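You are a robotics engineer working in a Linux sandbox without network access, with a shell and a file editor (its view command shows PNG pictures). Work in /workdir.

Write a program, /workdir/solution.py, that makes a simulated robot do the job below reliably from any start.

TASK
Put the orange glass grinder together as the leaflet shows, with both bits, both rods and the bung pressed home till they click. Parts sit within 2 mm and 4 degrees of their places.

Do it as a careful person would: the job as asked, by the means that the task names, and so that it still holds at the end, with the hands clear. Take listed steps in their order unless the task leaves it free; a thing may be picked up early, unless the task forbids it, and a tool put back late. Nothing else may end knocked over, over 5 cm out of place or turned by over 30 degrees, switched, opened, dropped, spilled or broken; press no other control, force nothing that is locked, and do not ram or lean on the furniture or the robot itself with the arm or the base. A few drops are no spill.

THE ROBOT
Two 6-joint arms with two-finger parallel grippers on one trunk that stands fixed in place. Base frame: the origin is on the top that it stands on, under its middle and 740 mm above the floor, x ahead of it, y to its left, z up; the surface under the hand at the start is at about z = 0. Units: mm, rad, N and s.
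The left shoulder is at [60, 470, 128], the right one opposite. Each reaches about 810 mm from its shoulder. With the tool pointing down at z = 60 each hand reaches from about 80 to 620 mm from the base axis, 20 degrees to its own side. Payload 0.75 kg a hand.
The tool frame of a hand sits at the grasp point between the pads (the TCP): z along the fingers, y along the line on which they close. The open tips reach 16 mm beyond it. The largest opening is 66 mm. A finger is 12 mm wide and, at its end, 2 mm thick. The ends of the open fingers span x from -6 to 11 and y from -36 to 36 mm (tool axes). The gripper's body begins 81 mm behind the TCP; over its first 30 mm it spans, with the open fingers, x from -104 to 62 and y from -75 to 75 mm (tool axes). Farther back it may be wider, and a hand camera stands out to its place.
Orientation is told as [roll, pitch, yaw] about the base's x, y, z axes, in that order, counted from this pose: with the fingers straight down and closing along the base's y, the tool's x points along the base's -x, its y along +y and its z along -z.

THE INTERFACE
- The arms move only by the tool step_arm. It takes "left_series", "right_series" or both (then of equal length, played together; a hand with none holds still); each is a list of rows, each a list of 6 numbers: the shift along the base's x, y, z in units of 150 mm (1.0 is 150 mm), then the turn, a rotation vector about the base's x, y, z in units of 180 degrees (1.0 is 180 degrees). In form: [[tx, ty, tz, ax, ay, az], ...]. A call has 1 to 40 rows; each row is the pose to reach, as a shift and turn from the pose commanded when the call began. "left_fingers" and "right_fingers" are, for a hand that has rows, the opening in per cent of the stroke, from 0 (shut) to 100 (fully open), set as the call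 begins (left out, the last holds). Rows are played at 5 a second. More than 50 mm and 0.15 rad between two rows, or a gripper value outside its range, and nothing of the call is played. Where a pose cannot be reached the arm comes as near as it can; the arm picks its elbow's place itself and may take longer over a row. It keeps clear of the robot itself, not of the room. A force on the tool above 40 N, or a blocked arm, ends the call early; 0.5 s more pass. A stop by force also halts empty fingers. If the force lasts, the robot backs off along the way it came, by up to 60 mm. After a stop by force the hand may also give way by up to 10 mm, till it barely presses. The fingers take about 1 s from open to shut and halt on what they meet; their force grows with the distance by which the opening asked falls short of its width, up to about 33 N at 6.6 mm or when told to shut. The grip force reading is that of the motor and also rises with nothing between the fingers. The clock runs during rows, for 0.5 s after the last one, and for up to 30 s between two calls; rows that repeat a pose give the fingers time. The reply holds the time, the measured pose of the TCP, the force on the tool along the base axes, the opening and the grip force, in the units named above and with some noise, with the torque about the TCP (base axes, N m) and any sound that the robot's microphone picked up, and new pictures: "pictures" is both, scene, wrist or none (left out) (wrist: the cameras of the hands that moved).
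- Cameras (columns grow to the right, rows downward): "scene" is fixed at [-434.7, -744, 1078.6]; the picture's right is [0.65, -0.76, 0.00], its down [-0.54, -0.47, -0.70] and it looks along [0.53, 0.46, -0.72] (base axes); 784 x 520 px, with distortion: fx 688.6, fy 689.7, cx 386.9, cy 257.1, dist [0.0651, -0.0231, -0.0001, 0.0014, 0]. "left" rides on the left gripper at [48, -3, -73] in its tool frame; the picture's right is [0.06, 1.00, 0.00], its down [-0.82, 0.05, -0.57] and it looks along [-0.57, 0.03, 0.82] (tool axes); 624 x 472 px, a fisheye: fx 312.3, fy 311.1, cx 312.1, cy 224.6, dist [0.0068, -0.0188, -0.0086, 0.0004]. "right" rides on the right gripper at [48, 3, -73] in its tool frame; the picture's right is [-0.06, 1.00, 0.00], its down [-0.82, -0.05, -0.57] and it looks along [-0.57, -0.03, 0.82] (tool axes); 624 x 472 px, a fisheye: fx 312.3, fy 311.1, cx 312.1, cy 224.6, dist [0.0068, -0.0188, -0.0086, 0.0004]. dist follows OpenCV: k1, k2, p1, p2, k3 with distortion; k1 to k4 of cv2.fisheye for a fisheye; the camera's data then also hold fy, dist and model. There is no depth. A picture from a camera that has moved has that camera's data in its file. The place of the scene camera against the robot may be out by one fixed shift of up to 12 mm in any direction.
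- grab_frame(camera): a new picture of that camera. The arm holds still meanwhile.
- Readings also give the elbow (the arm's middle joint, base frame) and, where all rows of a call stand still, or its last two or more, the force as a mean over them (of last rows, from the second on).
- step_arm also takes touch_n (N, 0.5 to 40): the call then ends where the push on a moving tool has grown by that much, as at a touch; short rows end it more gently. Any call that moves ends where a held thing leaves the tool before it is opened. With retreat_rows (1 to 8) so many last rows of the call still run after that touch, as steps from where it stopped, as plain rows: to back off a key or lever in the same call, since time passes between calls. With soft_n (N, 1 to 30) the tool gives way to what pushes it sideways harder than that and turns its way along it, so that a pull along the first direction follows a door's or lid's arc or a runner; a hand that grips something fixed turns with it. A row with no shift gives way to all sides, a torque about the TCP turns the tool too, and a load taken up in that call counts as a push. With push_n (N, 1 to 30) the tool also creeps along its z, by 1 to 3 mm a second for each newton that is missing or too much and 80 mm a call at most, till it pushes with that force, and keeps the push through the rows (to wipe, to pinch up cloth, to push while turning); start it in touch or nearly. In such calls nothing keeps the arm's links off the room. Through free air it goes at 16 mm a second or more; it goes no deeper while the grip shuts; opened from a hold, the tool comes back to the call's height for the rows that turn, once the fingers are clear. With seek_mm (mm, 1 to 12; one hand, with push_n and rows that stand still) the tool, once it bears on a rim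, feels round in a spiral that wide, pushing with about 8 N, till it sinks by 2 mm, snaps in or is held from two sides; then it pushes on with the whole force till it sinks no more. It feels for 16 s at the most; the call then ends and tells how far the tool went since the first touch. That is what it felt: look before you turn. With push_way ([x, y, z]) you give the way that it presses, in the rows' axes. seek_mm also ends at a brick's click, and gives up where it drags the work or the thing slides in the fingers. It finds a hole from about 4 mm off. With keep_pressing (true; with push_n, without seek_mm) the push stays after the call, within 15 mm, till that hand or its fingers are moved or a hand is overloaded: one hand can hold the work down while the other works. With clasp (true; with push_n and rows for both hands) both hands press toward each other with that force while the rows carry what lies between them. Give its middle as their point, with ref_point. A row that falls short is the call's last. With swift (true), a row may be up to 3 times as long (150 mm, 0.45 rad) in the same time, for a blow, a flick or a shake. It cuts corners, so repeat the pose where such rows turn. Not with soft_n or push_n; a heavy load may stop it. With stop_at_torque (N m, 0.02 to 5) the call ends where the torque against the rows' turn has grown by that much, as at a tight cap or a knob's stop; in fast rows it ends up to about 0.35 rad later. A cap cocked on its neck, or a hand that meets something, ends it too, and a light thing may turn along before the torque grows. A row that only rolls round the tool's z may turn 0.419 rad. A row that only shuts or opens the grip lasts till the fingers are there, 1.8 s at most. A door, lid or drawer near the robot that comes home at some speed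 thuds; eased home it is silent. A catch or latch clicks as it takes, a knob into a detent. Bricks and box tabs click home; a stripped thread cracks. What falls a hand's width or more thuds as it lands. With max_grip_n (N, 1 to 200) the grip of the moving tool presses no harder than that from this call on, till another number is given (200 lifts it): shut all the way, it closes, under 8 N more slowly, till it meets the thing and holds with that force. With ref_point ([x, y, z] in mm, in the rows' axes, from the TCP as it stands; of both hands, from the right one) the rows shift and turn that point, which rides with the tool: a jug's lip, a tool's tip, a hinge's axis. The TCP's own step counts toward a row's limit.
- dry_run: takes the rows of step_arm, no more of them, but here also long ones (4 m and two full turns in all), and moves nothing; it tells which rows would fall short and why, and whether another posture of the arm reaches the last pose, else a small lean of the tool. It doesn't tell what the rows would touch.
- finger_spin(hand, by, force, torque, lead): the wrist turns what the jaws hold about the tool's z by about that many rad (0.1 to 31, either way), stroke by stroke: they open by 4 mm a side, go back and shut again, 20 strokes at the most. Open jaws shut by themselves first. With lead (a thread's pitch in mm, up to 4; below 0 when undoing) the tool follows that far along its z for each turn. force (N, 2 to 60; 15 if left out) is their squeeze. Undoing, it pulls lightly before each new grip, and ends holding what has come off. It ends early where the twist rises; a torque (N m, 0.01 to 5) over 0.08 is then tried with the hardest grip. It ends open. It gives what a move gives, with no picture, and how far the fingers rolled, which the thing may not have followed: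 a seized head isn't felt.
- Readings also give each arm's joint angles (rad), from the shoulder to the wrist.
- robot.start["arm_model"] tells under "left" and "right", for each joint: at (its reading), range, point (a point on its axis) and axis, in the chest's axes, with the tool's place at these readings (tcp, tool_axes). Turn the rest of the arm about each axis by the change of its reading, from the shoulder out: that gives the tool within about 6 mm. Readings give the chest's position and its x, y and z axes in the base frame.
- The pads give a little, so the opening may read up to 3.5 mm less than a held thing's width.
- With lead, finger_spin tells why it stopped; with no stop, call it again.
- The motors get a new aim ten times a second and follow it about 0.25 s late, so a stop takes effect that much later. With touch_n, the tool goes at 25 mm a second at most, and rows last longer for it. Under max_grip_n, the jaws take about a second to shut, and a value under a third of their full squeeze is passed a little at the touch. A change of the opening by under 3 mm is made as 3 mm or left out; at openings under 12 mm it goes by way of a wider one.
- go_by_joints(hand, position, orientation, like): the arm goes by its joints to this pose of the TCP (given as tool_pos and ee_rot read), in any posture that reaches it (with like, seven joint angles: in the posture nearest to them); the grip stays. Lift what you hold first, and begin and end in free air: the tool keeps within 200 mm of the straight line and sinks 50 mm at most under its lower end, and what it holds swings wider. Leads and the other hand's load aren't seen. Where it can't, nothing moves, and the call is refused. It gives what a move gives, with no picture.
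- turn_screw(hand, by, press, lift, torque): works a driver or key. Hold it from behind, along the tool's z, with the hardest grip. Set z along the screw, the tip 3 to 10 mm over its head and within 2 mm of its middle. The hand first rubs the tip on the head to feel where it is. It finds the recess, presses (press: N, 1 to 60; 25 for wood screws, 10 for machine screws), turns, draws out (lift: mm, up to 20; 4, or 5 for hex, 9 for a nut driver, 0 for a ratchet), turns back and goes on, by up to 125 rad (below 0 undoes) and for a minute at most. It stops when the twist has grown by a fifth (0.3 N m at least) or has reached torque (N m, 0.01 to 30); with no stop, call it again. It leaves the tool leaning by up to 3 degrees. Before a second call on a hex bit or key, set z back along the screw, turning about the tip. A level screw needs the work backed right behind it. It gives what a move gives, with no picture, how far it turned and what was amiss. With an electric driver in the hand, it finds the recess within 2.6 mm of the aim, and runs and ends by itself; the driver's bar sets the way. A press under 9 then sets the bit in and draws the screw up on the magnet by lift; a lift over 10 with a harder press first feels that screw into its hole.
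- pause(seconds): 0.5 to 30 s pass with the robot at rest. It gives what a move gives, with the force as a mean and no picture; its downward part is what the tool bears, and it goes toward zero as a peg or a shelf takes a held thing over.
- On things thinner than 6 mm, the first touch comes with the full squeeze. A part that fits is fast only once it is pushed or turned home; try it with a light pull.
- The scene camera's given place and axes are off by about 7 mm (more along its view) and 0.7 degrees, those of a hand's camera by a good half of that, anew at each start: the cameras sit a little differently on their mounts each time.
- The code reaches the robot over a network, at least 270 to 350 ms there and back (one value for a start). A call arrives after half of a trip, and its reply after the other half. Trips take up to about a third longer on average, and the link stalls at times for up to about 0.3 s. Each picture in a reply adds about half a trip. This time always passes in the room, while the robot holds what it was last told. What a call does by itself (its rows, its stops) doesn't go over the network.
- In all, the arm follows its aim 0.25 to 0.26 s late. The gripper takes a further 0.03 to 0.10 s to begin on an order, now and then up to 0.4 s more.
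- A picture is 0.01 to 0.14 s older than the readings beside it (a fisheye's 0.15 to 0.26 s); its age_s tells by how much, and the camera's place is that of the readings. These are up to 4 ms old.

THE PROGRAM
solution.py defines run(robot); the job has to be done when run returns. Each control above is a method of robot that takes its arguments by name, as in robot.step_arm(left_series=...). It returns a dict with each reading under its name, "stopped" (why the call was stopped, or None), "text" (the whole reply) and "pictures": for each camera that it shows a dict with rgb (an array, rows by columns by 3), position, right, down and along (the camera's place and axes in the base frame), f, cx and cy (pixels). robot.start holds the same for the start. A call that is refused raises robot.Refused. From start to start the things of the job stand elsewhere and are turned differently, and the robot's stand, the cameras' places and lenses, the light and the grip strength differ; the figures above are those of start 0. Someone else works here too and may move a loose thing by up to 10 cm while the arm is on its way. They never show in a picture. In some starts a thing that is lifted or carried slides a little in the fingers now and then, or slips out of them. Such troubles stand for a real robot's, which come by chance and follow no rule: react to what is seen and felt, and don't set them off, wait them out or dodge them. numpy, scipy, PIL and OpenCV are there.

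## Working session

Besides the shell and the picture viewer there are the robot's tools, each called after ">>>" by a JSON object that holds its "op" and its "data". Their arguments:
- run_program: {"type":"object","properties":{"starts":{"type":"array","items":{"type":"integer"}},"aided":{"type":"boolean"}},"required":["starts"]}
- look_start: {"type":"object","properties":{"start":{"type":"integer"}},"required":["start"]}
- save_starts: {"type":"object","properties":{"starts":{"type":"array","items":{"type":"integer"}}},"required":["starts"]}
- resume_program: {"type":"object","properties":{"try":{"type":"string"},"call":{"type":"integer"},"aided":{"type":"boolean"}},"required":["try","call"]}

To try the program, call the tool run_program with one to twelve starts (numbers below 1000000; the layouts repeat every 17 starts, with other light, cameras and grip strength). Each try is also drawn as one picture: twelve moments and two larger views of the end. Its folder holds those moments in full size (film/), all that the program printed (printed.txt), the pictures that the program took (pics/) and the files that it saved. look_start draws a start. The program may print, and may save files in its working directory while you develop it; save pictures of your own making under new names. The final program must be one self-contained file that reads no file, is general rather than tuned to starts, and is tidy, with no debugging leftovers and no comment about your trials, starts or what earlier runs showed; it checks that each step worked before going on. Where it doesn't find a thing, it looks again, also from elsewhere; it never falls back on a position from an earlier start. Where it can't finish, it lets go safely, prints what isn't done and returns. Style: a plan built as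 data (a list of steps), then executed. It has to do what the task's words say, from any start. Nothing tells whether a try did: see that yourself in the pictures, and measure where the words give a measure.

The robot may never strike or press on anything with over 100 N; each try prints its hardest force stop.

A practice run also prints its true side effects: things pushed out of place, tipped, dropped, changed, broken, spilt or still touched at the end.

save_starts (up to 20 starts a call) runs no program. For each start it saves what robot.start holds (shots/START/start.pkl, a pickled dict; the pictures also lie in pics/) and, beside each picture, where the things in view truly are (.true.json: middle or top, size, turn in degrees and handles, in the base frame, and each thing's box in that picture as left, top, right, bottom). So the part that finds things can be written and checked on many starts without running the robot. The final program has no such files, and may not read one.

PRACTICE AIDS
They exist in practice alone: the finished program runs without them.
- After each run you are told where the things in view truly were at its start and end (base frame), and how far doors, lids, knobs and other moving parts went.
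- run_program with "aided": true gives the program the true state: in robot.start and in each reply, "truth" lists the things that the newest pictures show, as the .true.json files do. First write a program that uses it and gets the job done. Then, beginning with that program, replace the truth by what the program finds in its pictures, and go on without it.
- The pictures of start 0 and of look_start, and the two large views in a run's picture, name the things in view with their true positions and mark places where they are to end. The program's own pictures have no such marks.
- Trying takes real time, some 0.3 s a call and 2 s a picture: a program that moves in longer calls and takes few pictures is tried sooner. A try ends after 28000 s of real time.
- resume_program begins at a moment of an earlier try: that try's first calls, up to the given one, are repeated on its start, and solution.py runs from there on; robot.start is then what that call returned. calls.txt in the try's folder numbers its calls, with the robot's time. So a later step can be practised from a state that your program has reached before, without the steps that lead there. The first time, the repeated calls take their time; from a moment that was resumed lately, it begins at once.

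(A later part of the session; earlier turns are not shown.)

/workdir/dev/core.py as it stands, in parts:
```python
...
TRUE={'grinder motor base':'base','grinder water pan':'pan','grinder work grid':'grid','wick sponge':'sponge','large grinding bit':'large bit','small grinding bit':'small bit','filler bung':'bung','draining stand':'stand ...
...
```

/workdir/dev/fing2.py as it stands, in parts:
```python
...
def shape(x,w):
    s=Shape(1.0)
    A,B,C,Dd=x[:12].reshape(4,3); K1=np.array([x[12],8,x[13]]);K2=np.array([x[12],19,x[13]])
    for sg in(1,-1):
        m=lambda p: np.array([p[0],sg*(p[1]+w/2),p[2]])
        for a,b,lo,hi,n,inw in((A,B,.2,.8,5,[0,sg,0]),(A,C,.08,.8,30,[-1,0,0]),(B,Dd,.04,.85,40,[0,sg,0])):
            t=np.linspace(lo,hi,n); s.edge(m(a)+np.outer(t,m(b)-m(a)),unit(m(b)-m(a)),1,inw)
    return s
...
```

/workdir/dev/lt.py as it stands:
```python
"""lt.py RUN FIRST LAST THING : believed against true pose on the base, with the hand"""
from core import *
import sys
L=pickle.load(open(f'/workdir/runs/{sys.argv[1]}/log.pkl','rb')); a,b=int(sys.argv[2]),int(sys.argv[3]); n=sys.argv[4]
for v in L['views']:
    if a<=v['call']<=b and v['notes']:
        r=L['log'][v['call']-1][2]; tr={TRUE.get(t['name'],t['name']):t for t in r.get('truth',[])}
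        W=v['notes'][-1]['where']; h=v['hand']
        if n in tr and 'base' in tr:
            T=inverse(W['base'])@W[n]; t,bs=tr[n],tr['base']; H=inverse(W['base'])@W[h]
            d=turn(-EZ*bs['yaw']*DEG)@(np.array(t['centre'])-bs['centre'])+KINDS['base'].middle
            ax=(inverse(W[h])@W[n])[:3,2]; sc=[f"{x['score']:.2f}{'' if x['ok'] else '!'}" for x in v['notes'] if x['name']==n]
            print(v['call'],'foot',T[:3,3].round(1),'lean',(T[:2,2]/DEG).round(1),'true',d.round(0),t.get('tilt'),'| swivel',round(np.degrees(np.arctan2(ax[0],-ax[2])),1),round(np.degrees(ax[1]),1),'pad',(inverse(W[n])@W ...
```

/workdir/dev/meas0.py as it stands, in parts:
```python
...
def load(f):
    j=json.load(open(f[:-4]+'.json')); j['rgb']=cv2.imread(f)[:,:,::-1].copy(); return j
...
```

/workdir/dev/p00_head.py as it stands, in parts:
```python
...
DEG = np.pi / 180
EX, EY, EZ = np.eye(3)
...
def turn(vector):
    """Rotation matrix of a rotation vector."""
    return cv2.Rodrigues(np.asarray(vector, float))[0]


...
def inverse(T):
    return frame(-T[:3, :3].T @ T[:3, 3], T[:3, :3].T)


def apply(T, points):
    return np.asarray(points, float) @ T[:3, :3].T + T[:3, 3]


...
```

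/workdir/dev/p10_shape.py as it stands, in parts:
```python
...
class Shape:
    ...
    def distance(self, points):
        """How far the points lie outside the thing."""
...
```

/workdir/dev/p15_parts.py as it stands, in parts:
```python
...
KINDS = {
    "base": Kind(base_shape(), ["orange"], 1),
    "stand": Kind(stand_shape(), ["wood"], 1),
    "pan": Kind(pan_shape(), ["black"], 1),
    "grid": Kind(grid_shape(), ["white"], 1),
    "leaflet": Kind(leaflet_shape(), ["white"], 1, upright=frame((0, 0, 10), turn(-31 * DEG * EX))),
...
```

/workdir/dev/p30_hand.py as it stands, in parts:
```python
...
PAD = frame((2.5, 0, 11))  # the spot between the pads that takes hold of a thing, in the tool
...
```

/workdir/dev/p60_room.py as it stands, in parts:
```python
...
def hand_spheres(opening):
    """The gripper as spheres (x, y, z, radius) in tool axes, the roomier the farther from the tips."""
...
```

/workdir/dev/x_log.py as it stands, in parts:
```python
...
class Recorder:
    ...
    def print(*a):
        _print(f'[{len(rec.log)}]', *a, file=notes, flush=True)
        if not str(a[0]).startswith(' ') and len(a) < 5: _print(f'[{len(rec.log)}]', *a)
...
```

View /workdir/tmp/a.png

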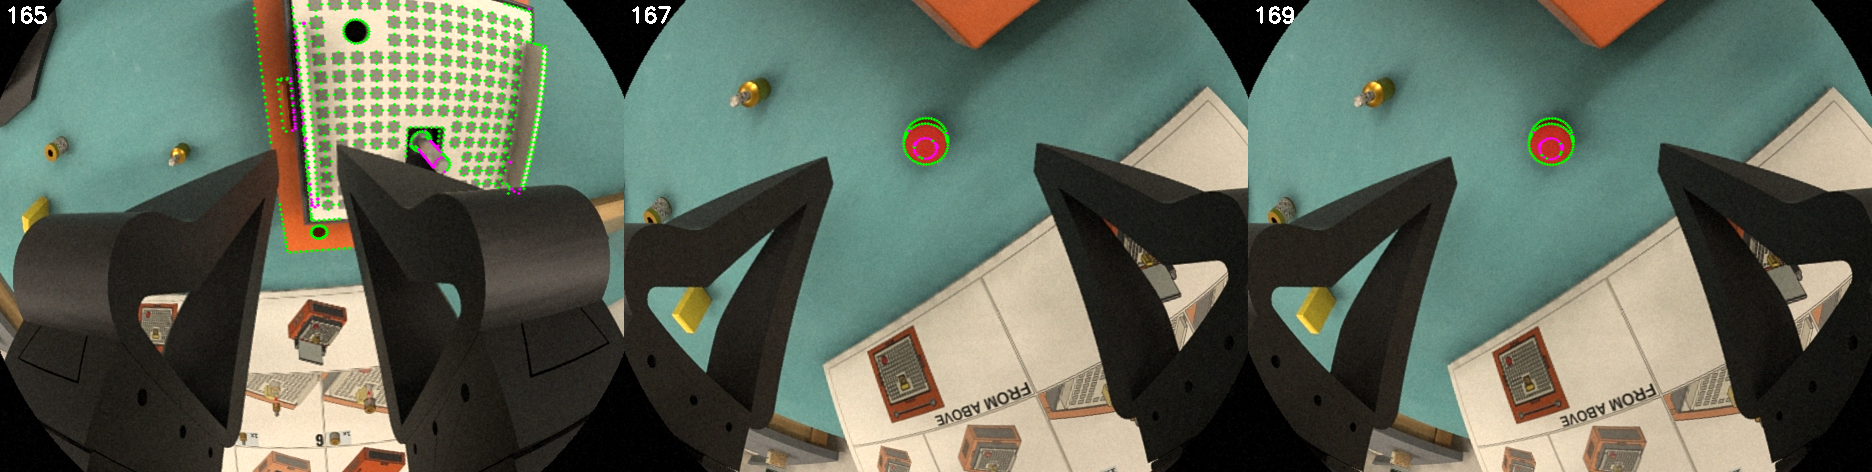

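```bash
cd /workdir/dev; export OMP_NUM_THREADS=1; cat > tg.py <<'E'
"""tg.py RUN FIRST LAST : true and believed offset of the grid on the base, where they change"""
from core import *
import sys
L=pickle.load(open(f'/workdir/runs/{sys.argv[1]}/log.pkl','rb')); a,b=int(sys.argv[2]),int(sys.argv[3]); last=None
for v in L['views']:
    if a<=v['call']<=b and v['notes']:
        r=L['log'][v['call']-1][2]; tr={TRUE.get(t['name'],t['name']):t for t in r.get('truth',[])}
        W=v['notes'][-1]['where']
        if 'grid' in tr and 'base' in tr:
            T=inverse(W['base'])@W['grid']; t,bs=tr['grid'],tr['base']
            d=turn(-EZ*bs['yaw']*DEG)@(np.array(t['centre'])-bs['centre'])
            now=np.r_[T[0,3],T[1,3]+15,T[1,0]/DEG,d[0],d[1]+15,t['yaw']-bs['yaw']]
            if last is None or np.abs(now-last).max()>0.35: print(v['call'],v['held'],'believed',now[:3].round(1),'true',now[3:].round(1),[n['name'] for n in v['notes'] if n['ok']]); last=now
E
python tg.py 029_start10 190 720; echo;  python tg.py 029_start13 150 420; grep -v only ../runs/029_start10/notes.txt | awk -F'[][]' '($2>=195 && $2<=260)' | cut -c1-90
```

```text
192 bung believed [-0.4  0.4  0.7] true [-1.2  0.7  1. ] ['base', 'grid', 'pan', 'stand', 'bung']
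194 bung believed [-0.2  0.3 -1.3] true [-1.2  0.7  1. ] ['grid', 'bung']
221 bung believed [-0.1  0.6 -1.1] true [-1.2  0.7  1. ] ['grid', 'bung']
223 bung believed [ 0.4  0.  -1.2] true [-0.8 -0.2  1. ] ['grid', 'bung']
241 bung believed [ 0.4  0.4 -1.3] true [-0.8 -0.2  1. ] ['grid', 'bung']
243 bung believed [ 0.5  0.3 -1.2] true [0.1 0.1 1. ] ['grid', 'bung']
255 bung believed [ 0.5  0.5 -1.2] true [-0.8 -0.2  1. ] ['pan', 'bung']
259 bung believed [ 0.7  0.2 -0.8] true [-0.8 -0.2  1. ] ['pan', 'bung']
308 None believed [-0.   0.2  0.8] true [-0.8 -0.2  1. ] ['base', 'grid', 'bung']
329 bung believed [-0.1 -0.   1.3] true [-0.8 -0.2  1. ] ['base', 'grid', 'bung']
345 bung believed [-0.3  0.4  1.7] true [-1.2  0.7  1. ] ['base', 'grid', 'bung']
360 bung believed [-0.6 -0.2  1.6] true [-0.8 -0.2  1. ] ['base', 'grid', 'bung']
369 bung believed [-0.4 -0.4  0.4] true [-0.8 -0.2  0. ] ['base', 'grid', 'bung']
372 None believed [-1.3  0.9  0.7] true [-1.5  1.7  0. ] ['grid', 'base', 'bung']
375 None believed [ 0. -0.  0.] true [-1.5  1.7  0. ] ['sponge']
411 None believed [-0.8  1.4  0.4] true [-1.5  1.7  0. ] ['base', 'grid', 'sponge']
430 sponge believed [-1.2  1.2  0.5] true [-1.5  1.7  0. ] ['stand', 'base', 'grid', 'sponge']
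481 None believed [ 0. -0.  0.] true [-1.5  1.7  0. ] ['large bit']
500 large bit believed [-1.2  1.1  0.5] true [-1.5  1.7  0. ] ['stand', 'base', 'grid', 'large bit']
546 None believed [ 0. -0.  0.] true [-1.5  1.7  0. ] ['small bit']
568 small bit believed [-1.2  0.9  0.5] true [-1.5  1.7  0. ] ['stand', 'base', 'grid', 'small bit']
640 None believed [ 0. -0. -0.] true [-1.5  1.7  0. ] ['stand', 'first rod']
663 first rod believed [-0.5  0.6  0.6] true [-1.5  1.7  0. ] ['base', 'grid', 'first rod']
666 first rod believed [-0.8  0.9  0.6] true [-1.5  1.7  0. ] ['base', 'grid', 'first rod']
679 first rod believed [-1.2  1.2  0.5] true [-1.5  1.7  0. ] ['base', 'grid', 'first rod']
702 None believed [ 0. -0. -0.] true [-1.5  1.7  0. ] ['stand', 'second rod']

150 grid believed [-0.1  1.9 -0.1] true [-0.  3.  0.] ['base', 'pan', 'grid']
152 grid believed [-1.5  1.8  0.1] true [-1.1  2.   0. ] ['base', 'pan', 'grid']
154 grid believed [-0.3  1.9 -0.2] true [-0.1  2.   0. ] ['base', 'pan', 'grid']
157 grid believed [ 0.7 -0.1  0.2] true [ 0.7 -0.1  0. ] ['base', 'pan', 'grid']
162 grid believed [ 0.4 -0.6  0.3] true [ 0.7 -0.1  0. ] ['base', 'pan', 'grid']
170 grid believed [-0.2 -0.  -0.8] true [-0.3 -0.  -1. ] ['base', 'pan', 'grid']
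182 grid believed [-0.9 -0.3 -0.8] true [-1.3  0.1 -1. ] ['base', 'pan', 'grid']
184 grid believed [-1.1  0.2 -0.4] true [-1.2  1.1 -1. ] ['base', 'pan', 'grid']
186 grid believed [-0.5  1.1 -0.1] true [-0.2  1.   0. ] ['base', 'pan', 'grid']
189 grid believed [-0.9  1.2 -0.3] true [-1.2  1.1  0. ] ['base', 'pan', 'grid']
194 None believed [-0.8  0.9 -0.3] true [-1.2  1.1  0. ] ['stand', 'base', 'grid']
199 None believed [ 0.  0. -0.] true [-1.2  1.1  0. ] ['bung']
219 bung believed [-0.7  0.1 -0.3] true [-1.2  1.1  0. ] ['grid', 'bung']
240 bung believed [-0.1  0.1 -0.1] true [-0.3 -0.   0. ] ['base', 'grid', 'bung']
249 bung believed [ 0.3  0.1 -0.1] true [-0.3 -0.   0. ] ['base', 'grid', 'bung']
253 bung believed [-0.1  0.2 -0.2] true [-0.3 -0.   0. ] ['base', 'grid', 'bung']
255 bung believed [-0.6  0.2 -0.2] true [-1.3  0.1  0. ] ['base', 'grid', 'bung']
259 bung believed [-0.9  0.1 -0.1] true [-1.3  0.1  0. ] ['base', 'grid', 'bung']
266 bung believed [-0.4  0.1  0.1] true [-0.3 -0.   0. ] ['grid', 'bung']
269 None believed [-0.9 -0.8 -0.6] true [-0.4 -1.  -1. ] ['grid', 'bung']
272 None believed [-0.5 -0.1 -0.7] true [-0.4 -1.  -1. ] ['grid', 'sponge']
292 sponge believed [-0.7 -1.  -0.6] true [-0.4 -1.  -1. ] ['stand', 'base', 'grid']
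318 sponge believed [-0.9 -1.1 -0.5] true [-1.4 -0.9 -1. ] ['stand', 'grid', 'sponge']
328 sponge believed [-0.6 -1.1 -0.7] true [-0.4 -1.  -1. ] ['stand', 'base', 'grid', 'sponge']
333 None believed [ 0. -0. -0.] true [-0.4 -1.  -1. ] ['large bit']
352 large bit believed [-0.5 -1.2 -0.7] true [-0.4 -1.  -1. ] ['stand', 'base', 'grid', 'large bit']
416 None believed [-0.3 -0.3 -0.7] true [-0.4 -1.  -1. ] ['base', 'grid', 'pan', 'small bit']
[200]    close bung [16.5   0.64  5.4   0.42]
[213]    rim 7 [1.23 2.84 0.84]
[221]    circle 1.5 1 [0.5 7.3 1.6] [-0.4  2.   1.1]  
[223]    circle 2 1 [0.7 7.1 1.9] [-1.3  4.6  2.4]  
[225]    circle 2.5 1 [0.4 7.3 1.9] [ 1.4 -4.9  5.3]  
[225]    felt [0.4 7.3 1.9] [ 1.4 -4.9  5.3]
[227]    seen [0.5 7.3 1.9] 
[229]    circle 1.3 4 [0.4 7.1 2. ] [  4.8 -12.5   7.2]  
[231]    circle 1.3 4 [1.2 7.  1.9] [-2.8  6.4  6.2]  
[233]    circle 1.3 4 [1.7 6.8 1.5] [ 0.  -0.6 13.1]  
[235]    circle 1.3 4 [2.1 6.6 0.5] [ 2.3 -4.5 17.7]  
[237]    circle 1.3 4 [2.6 6.5 0.1] [  3.7 -12.2  25.9]  
[239]    circle 1.3 4 [3.  6.6 1.1] [ 1.1 -2.9 20.9]  
[241]    circle 1.3 4 [3.1 6.6 0.9] [ 2.  -8.6 30.5]  
[243]    circle 1.3 0 [3.1 6.6 0.9] [ 0.7 -3.3 28.2]  
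[245]    circle 1.3 0 [3.  6.6 1. ] [ 1.5 -5.8 29.9]  
[247]    circle 1.3 0 [3.  6.6 0.9] [  3.9 -11.3  32.9]  
[249]    circle 1.3 0 [2.9 6.6 1. ] [  4.3 -12.5  33.8]  
[251] bung: it didn't click
[259]    close bung [20.47  1.83  1.5   0.18]
```

```bash
cd /workdir/dev; export OMP_NUM_THREADS=1; grep -v only ../runs/029_start13/notes.txt | awk -F'[][]' '($2>=400 && $2<=540)' | cut -c1-90;  grep -v only ../runs/029_start14/notes.txt | awk -F'[][]' '($2>=440 && $2<=600)' | cut -c1-90; python lt.py 029_start14 455 600 "small bit" | cut -c1-140
```

```text
[400]    circle 1.3 4 [0.4 7.6 0.9] [ 1.9 11.6 10.3]  
[402]    circle 1.3 4 [0.3 6.9 0.9] [-1.2 -4.4  3.9]  
[404]    circle 1.3 4 [0.3 6.2 0.9] [ 0.9 -4.5  7.4]  
[406]    circle 1.3 4 [0.3 2.6 1. ] [ 2.8  8.3 12.1]  
[408]    circle 1.3 4 [0.3 0.4 0.9] [ 4.  10.7 22.8] CLICK 
[410]    circle 1.3 4 [0.2 0.  0.5] [ 3.9  6.5 24.8] CLICK 
[414]    after True [0.12 0.87 0.61]
[416] small bit right 0.13 tilt -15 at [ 0.  0. 10.] False
[422]    close right [17.86  0.72 -0.38  0.42]
[436]    grasp [ 0.75 -1.56  0.82]
[447]    close small bit [23.39  0.63  4.54  0.55]
[455]    rim 8.2 [0.41 1.89 0.47]
[462]    circle 1.5 1 [0.8 7.7 1.5] [-2.1 -7.1 -1.7]  
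[464]    circle 2 1 [0.8 8.2 1.5] [-0.7  0.9  3.3]  
[466]    circle 2.5 1 [0.8 8.1 1.4] [-1.3  1.1  2.7]  
[468]    circle 3 1 [0.8 8.  1.4] [-2.6 -7.1 -0.8]  
[468]    felt [0.8 8.  1.4] [-2.6 -7.1 -0.8]
[470]    seen [0.9 8.1 1.3] 
[472]    circle 1.3 4 [0.9 8.8 1.6] [ 0.1 -2.8 -0.9]  
[474]    circle 1.3 4 [0.9 7.8 1.5] [ 2.1 -0.3  5.8]  
[476]    circle 1.3 4 [0.8 6.6 1.5] [-0.1 -5.2  5. ]  
[478]    circle 1.3 4 [0.8 1.5 1.1] [2.3 2.4 8.2] CLICK 
[480]    circle 1.3 4 [1.2 1.6 1.9] [ 3.  -1.7 14.7] CLICK 
[482]    circle 1.3 4 [1.1 1.5 2. ] [ 1.9 -2.7 20.6] CLICK 
[484]    circle 1.3 4 [1.  1.4 2.1] [ 3.   3.8 27.9] CLICK 
[488]    after True [0.88 2.3  2.17]
[490]    after True [0.54 1.91 2.6 ]
[493] first rod left -0.26 tilt -15 at [ 0.  0. 33.] False
[499]    close left [2.644e+01 1.750e+00 8.600e-01 2.000e-02]
[507]    grasp [0.37 0.3  0.24]
[517]    close first rod [24.25  1.53  1.15  0.5 ]
[522]    rim 14 [0.45 2.33 0.3 ]
[530]    felt [0.2 2.3 0.7] [-0.2  0.7 10.5]
[532]    seen [0.2 2.3 1.7] 
[534]    circle 1.3 4 [0.2 2.2 1.6] [ 2.4 -4.5  8.2]  
[536]    circle 1.3 4 [0.5 2.2 1. ] [ 0.6 -0.3  6.7]  
[538]    circle 1.3 4 [0.1 2.1 0.8] [-2.   4.2 10.7]  
[540]    circle 1.3 4 [0.2 1.  0.2] [ 1.5 -5.2 19.2] CLICK 
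[441]    seen [1.1 9.2 2.8] 
[447]    close small bit [4.68 1.72 2.1  0.24]
[460]    rim 8.2 [1.59 3.23 1.02]
[468]    circle 1.5 1 [1.  7.7 1.4] [0.5 8.5 6.1]  
[470]    circle 2 1 [1.1 7.7 1.4] [-2.9 -5.3 -1.4]  
[472]    circle 2.5 1 [1.  7.6 3.2] [-1.4  0.7  4.3]  
[485]    upright [ 3.   8.3 11.   0.2] [1.3 8.5 3.4]
[487]    circle 3 1 [1.3 8.8 3.1] [1.9 3.1 3.6]  
[500]    upright [ 3.   8.4 11.   0.3] [1.3 8.8 2.1]
[500]    felt [1.3 8.8 2.1] [ 5.   0.1 -1.2]
[502]    seen [1.1 9.2 2.2] 
[508]    close small bit [8.56 1.55 2.16 0.6 ]
[513]    rim 8.2 [0.33 1.66 0.2 ]
[529]    upright [ 4.2  8.4 11.  -0. ] [1.  6.3 4.2]
[531]    circle 1.5 1 [1.1 6.2 4.3] [ 0.7 -4.9  1.9]  
[544]    upright [ 4.5  8.4 11.   0.1] [1.2 6.3 3.8]
[546]    circle 2 1 [1.3 6.3 3.8] [5.3 3.3 5.4]  
[557]    upright [4.  8.3 9.  0.5] [1.2 6.2 1.4]
[559]    circle 2.5 1 [1.6 5.9 2.4] [8.4 8.9 6.1]  
[560]    felt [1.6 5.6 2.6] [ 7.  14.8 13.4]
[562]    seen [1.3 5.8 4.1] 
[564]    circle 1.3 4 [1.2 6.1 4.3] [-0.1 -1.8  2. ]  
[577]    upright [-4.   8.1 11.   0.1] [1. 6. 4.]
[579]    circle 1.3 4 [0.9 5.4 1. ] [-5.2 -9.3  6.5]  
[581]    circle 1.3 4 [1.  2.6 0.8] [-4.3 -6.6  6.9]  
[583]    circle 1.3 4 [1.  1.8 0.6] [-4.3  1.3 17.9]  
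[585]    circle 1.3 4 [0.8 0.9 0.4] [-2.8  3.8 22.7]  
[587]    circle 1.3 4 [0.8 0.9 0.4] [ -7.1 -12.2  19.1]  
[589]    circle 1.3 4 [0.9 0.8 0.7] [-2.1 10.  37.2]  
[591]    circle 1.3 0 [1.  0.9 0.8] [ -6.5 -12.2  22.2]  
[593]    circle 1.3 0 [1.  0.9 0.8] [-3.4  0.3 28.6]  
[595]    circle 1.3 0 [1.  1.  0.7] [-3.7  3.5 33. ]  
[597]    circle 1.3 0 [1.  1.  0.8] [ -6.2 -12.4  22.2]  
466 foot [  0.2   4.1 124.3] lean [1.  0.6] true [  0.   5. 140.] 2 | swivel -25.5 0.1 pad [0.  0.4 8.5] hx [ 0.2 -0.9] 0.61
468 foot [  0.3   4.  124. ] lean [1.  0.9] true [  0.   5. 139.] 2 | swivel -25.7 0.2 pad [0.  0.4 8.5] hx [ 0.2 -0.9] 0.59
470 foot [  0.3   3.9 124. ] lean [0.9 1.1] true [  0.   5. 139.] 2 | swivel -25.8 0.2 pad [0.  0.5 8.4] hx [ 0.2 -0.9] 0.56
472 foot [  0.3   4.  123.9] lean [0.6 3.1] true [ -0.   6. 139.] 4 | swivel -27.6 0.3 pad [0.  0.6 8.3] hx [ 0.2 -0.9] 0.53
485 foot [  0.4   3.7 124.8] lean [0.5 3.4] true [  1.   6. 140.] 4 | swivel -28.1 0.7 pad [0.1 0.7 8.5] hx [ 0.2 -0.9] 0.59
487 foot [  0.5   3.8 125.1] lean [0.5 3. ] true [  1.   6. 140.] 4 | swivel -28.0 0.7 pad [0.1 0.7 8.4] hx [ 0.2 -0.9] 0.58
500 foot [  0.5   3.8 125.1] lean [0.9 1.8] true [  1.   5. 140.] 3 | swivel -26.8 0.9 pad [0.3 0.6 8.4] hx [ 0.2 -0.9] 0.55
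502 foot [  0.3   3.9 125.5] lean [1.1 1.9] true [  1.   5. 141.] 3 | swivel -26.9 0.8 pad [0.2 0.5 8.5] hx [ 0.2 -0.9] 0.56
504 foot [  1.4   3.5 148. ] lean [0.5 2.2] true [  2.   5. 163.] 3 | swivel -27.1 0.7 pad [0.2 0.5 8.5] hx [ 0.2 -0.9] 0.63
506 foot [  0.1   5.3 144.1] lean [0.1 0.2] true [  1.   6. 159.] 1 | swivel -27.2 0.6 pad [0.1 0.5 8.5] hx [ 0.2 -0.9] 0.70
508 foot [ -1.5   4.5 137.7] lean [0.6 0.1] true [ -1.   6. 153.] 1 | swivel -27.2 0.5 pad [0.1 0.5 8.5] hx [ 0.2 -0.9] 0.65
512 foot [  0.1   4.4 129.5] lean [0.  0.3] true [  0.   5. 145.] 1 | swivel -27.3 0.5 pad [0.1 0.5 8.5] hx [ 0.2 -0.9] 0.62
516 foot [  0.2   4.1 122.5] lean [-1.1  3.8] true [ -0.   6. 138.] 5 | swivel -31.5 0.6 pad [0.1 0.6 8.4] hx [ 0.2 -0.9] 0.61
529 foot [  0.2   4.  122.6] lean [-1.1  4. ] true [ -0.   6. 138.] 5 | swivel -31.9 0.9 pad [0.2 0.6 8.3] hx [ 0.2 -0.9] 0.60
531 foot [  0.2   3.9 122.5] lean [-1.   4.2] true [ -0.   6. 138.] 5 | swivel -32.2 0.9 pad [0.1 0.6 8.4] hx [ 0.2 -0.9] 0.61
544 foot [  0.2   3.8 122.6] lean [-0.8  3.7] true [ -0.   6. 138.] 4 | swivel -31.7 0.8 pad [0.3 0.7 8.3] hx [ 0.2 -0.9] 0.61
546 foot [  0.3   3.8 122.6] lean [-0.8  3.7] true [ -0.   6. 138.] 4 | swivel -31.7 0.7 pad [0.2 0.7 8.3] hx [ 0.2 -0.9] 0.61
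557 foot [  0.3   3.9 122.5] lean [-0.1  1.4] true [  0.   5. 138.] 3 | swivel -29.5 0.6 pad [0.3 0.7 8.1] hx [ 0.2 -0.9] 0.62
559 foot [  0.6   3.6 122.2] lean [ 0.6 -2.4] true [  0.   4. 138.] 3 | swivel -25.7 0.4 pad [0.2 0.5 8.2] hx [ 0.2 -0.9] 0.56
562 foot [  0.4   3.8 122.1] lean [ 1.1 -4. ] true [  0.   4. 137.] 4 | swivel -24.2 0.3 pad [0.1 0.3 8.1] hx [ 0.2 -0.9] 0.59
564 foot [  0.4   3.9 122.4] lean [ 1.5 -4. ] true [  0.   4. 138.] 4 | swivel -24.0 0.1 pad [0.1 0.3 8.1] hx [ 0.1 -0.9] 0.60
577 foot [  0.4   4.  122.3] lean [ 1.5 -3.7] true [  0.   4. 138.] 3 | swivel -24.2 -0.2 pad [-0.1  0.2  8.1] hx [ 0.2 -0.9] 0.64
579 foot [  0.2   4.2 121.7] lean [ 0.9 -0.4] true [ -1.   5. 137.] 1 | swivel -27.2 0.0 pad [-0.1  0.3  8. ] hx [ 0.2 -0.9] 0.59
581 foot [  0.2   4.  118.9] lean [0.6 0.6] true [ -1.   5. 134.] 1 | swivel -28.1 0.2 pad [-0.   0.3  8. ] hx [ 0.2 -0.9] 0.63
583 foot [  0.2   4.1 118.1] lean [0.5 0.4] true [ -1.   5. 133.] 1 | swivel -28.1 0.3 pad [-0.   0.3  8. ] hx [ 0.2 -0.9] 0.62
585 foot [  0.2   4.2 117.2] lean [0.4 0.1] true [ -1.   5. 133.] 1 | swivel -27.8 0.3 pad [0.  0.3 7.4] hx [ 0.2 -0.9] 0.63
587 foot [  0.2   4.2 117.2] lean [0.4 0. ] true [ -1.   5. 133.] 1 | swivel -27.8 0.3 pad [-0.   0.3  7.2] hx [ 0.2 -0.9] 0.63
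589 foot [  0.2   4.1 117.1] lean [0.5 0.5] true [ -1.   5. 133.] 1 | swivel -28.2 0.2 pad [-0.   0.4  6.9] hx [ 0.2 -0.9] 0.64
591 foot [  0.2   4.1 117.2] lean [0.5 0.6] true [ -1.   5. 133.] 1 | swivel -28.2 0.2 pad [-0.   0.5  6.8] hx [ 0.2 -0.9] 0.63
593 foot [  0.3   4.1 117.2] lean [0.6 0.5] true [ -1.   5. 133.] 1 | swivel -28.2 0.2 pad [-0.   0.5  6.8] hx [ 0.2 -0.9] 0.63
595 foot [  0.2   4.  117.3] lean [0.5 0.5] true [ -1.   5. 133.] 1 | swivel -28.2 0.2 pad [-0.   0.6  6.7] hx [ 0.2 -0.9] 0.62
597 foot [  0.2   4.  117.3] lean [0.6 0.6] true [ -1.   5. 133.] 2 | swivel -28.2 0.2 pad [-0.   0.6  6.7] hx [ 0.2 -0.9] 0.63
```

```bash
cd /workdir/dev; export OMP_NUM_THREADS=1; python lt.py 029_start10 186 232 bung | cut -c1-150; python sv.py 029_start10 188 221 0.75; python - <<'E'
from core import *
for run_,calls in (('029_start10',(369,)),('029_start13',(266,)),('029_start14',(236,)),('028_start16',(251,))):
    L=pickle.load(open(f'/workdir/runs/{run_}/log.pkl','rb'))
    for v in L['views']:
        if v['call'] in calls:
            W=v['notes'][-1]['where']; h=v['hand']; H=inverse(W['grid'])@W[h]
            for o in (20,28,37):
                s=hand_spheres(o); d=KINDS['grid'].shape.distance(apply(H,s[:,:3]))-s[:,3]; i=d.argmin()
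                print(run_,o,'gap',d[i].round(1),apply(H,s[i,:3]).round(),end=' | ')
            print('y axis',H[:3,1].round(2),'z',H[:3,2].round(2),(H@PAD)[:3,3].round(1))
E
```

```text
187 foot [ 78.5 390.8   1. ] lean [ 0.1 -0.1] true [ 80. 391.  12.] 0 | swivel -22.7 0.1 pad [-0.6  0.4 18.2] hx [0.3 0.9] 0.72
192 foot [ 94.  388.1  47.5] lean [-0.1 -1.2] true [ 78. 390.  58.] 1 | swivel -23.9 0.1 pad [-0.2 -0.3 15.7] hx [0.3 0.9] 0.52
194 foot [ 37.  -57.3 131.6] lean [ 0.  -0.3] true [ 46. -56. 143.] 1 | swivel -24.1 0.1 pad [-0.  -0.1 16. ] hx [-0.7  0.6] 0.53
196 foot [ 34.3 -56.6 137.5] lean [-0.1  0.2] true [ 44. -55. 149.] 2 | swivel -24.2 0.0 pad [ 0.  -0.1 16.1] hx [-0.6  0.7] 0.54
198 foot [ 35.6 -55.  125.1] lean [-0.   0.1] true [ 45. -54. 137.] 2 | swivel -24.3 0.1 pad [ 0.1 -0.1 16.2] hx [-0.6  0.7] 0.56
200 foot [ 35.5 -56.  114. ] lean [-0.3  0.2] true [ 45. -55. 126.] 2 | swivel -24.3 0.1 pad [-0.1 -0.1 16. ] hx [-0.6  0.7] 0.71
205 foot [ 34.6 -55.9 103.3] lean [-0.5  0.4] true [ 44. -54. 115.] 2 | swivel -24.2 0.0 pad [-0.2 -0.2 15.8] hx [-0.6  0.7] 0.61
219 foot [ 35.  -55.5  97.7] lean [-1.   1.3] true [ 44. -54. 109.] 3 | swivel -24.2 0.0 pad [-0.3 -0.2 15.7] hx [-0.6  0.6] 0.60
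221 foot [ 35.1 -54.6  97.9] lean [-0.9  1.2] true [ 45. -53. 109.] 3 | swivel -24.2 0.0 pad [-0.4 -0.2 15.7] hx [-0.6  0.6] 0.62
223 foot [ 35.4 -55.1  97.7] lean [-1.1  1.5] true [ 45. -54. 109.] 3 | swivel -24.1 0.0 pad [-0.4 -0.2 15.6] hx [-0.6  0.6] 0.64
225 foot [ 35.3 -55.4  97.8] lean [-1.   1.5] true [ 45. -55. 109.] 3 | swivel -24.2 0.0 pad [-0.5 -0.3 15.6] hx [-0.6  0.7] 0.63
227 foot [ 35.2 -55.4  97.9] lean [-1.1  1.5] true [ 45. -55. 109.] 3 | swivel -24.1 0.0 pad [-0.5 -0.3 15.6] hx [-0.6  0.7] 0.63
229 foot [ 35.3 -55.4  97.7] lean [-1.1  1.6] true [ 45. -55. 109.] 3 | swivel -24.1 0.0 pad [-0.5 -0.3 15.6] hx [-0.6  0.7] 0.62
231 foot [ 35.2 -54.7  97.5] lean [-1.   1.6] true [ 45. -54. 109.] 3 | swivel -24.3 0.1 pad [-0.5 -0.2 15.6] hx [-0.6  0.6] 0.65
192 l base 0.60 0.80 s39 x6 | grid 0.64 0.56 s89 x4 | pan 0.74 0.36 s76 x5 | stand 0.80 0.86 s124 x2 | bung 0.52 0.64 s29 x6 |
194 l grid 0.49 0.70 s126 x9 | bung 0.53 0.92 s29 x3 |
196 l grid 0.50 0.65 s129 x1 | bung 0.54 0.95 s30 x1 |
198 l grid 0.54 0.72 s142 x1 | bung 0.56 0.94 s31 x1 |
200 l grid 0.57 0.76 s146 x1 | bung 0.71 0.98 s39 x4 |
205 l grid 0.63 0.76 s154 x1 | bung 0.61 1.00 s34 x2 |
219 l grid 0.67 0.56 s157 x0 | bung 0.60 0.98 s32 x1 |
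221 l grid 0.67 0.57 s158 x1 | bung 0.62 0.95 s34 x0 |
029_start10 20 gap 0.4 [ 25. -36.   8.] | 029_start10 28 gap 0.4 [ 22. -33.   8.] | 029_start10 37 gap 0.4 [ 19. -29.   8.] | y axis [-0.7   0.71 -0.01] z [ 0.11  0.1  -0.99] [ 35.3 -40.6  12.7]
029_start13 20 gap 1.2 [ 26. -45.   9.] | 029_start13 28 gap 1.2 [ 23. -48.   9.] | 029_start13 37 gap 1.2 [ 20. -51.   9.] | y axis [0.71 0.7  0.  ] z [ 0.36 -0.36 -0.86] [ 35.2 -39.1  14.7]
029_start14 20 gap 0.9 [ 39. -51.   8.] | 029_start14 28 gap 0.8 [ 41. -54.   8.] | 029_start14 37 gap 0.8 [ 43. -58.   8.] | y axis [-0.5   0.87  0.01] z [ 0.35  0.21 -0.91] [ 36.  -40.   14.1]
028_start16 20 gap 0.5 [ 43. -30.   8.] | 028_start16 28 gap 0.5 [ 44. -27.   8.] | 028_start16 37 gap 0.4 [ 45. -22.   8.] | y axis [-0.26 -0.97  0.01] z [-0.26  0.06 -0.97] [ 36.8 -40.   13.3]
```

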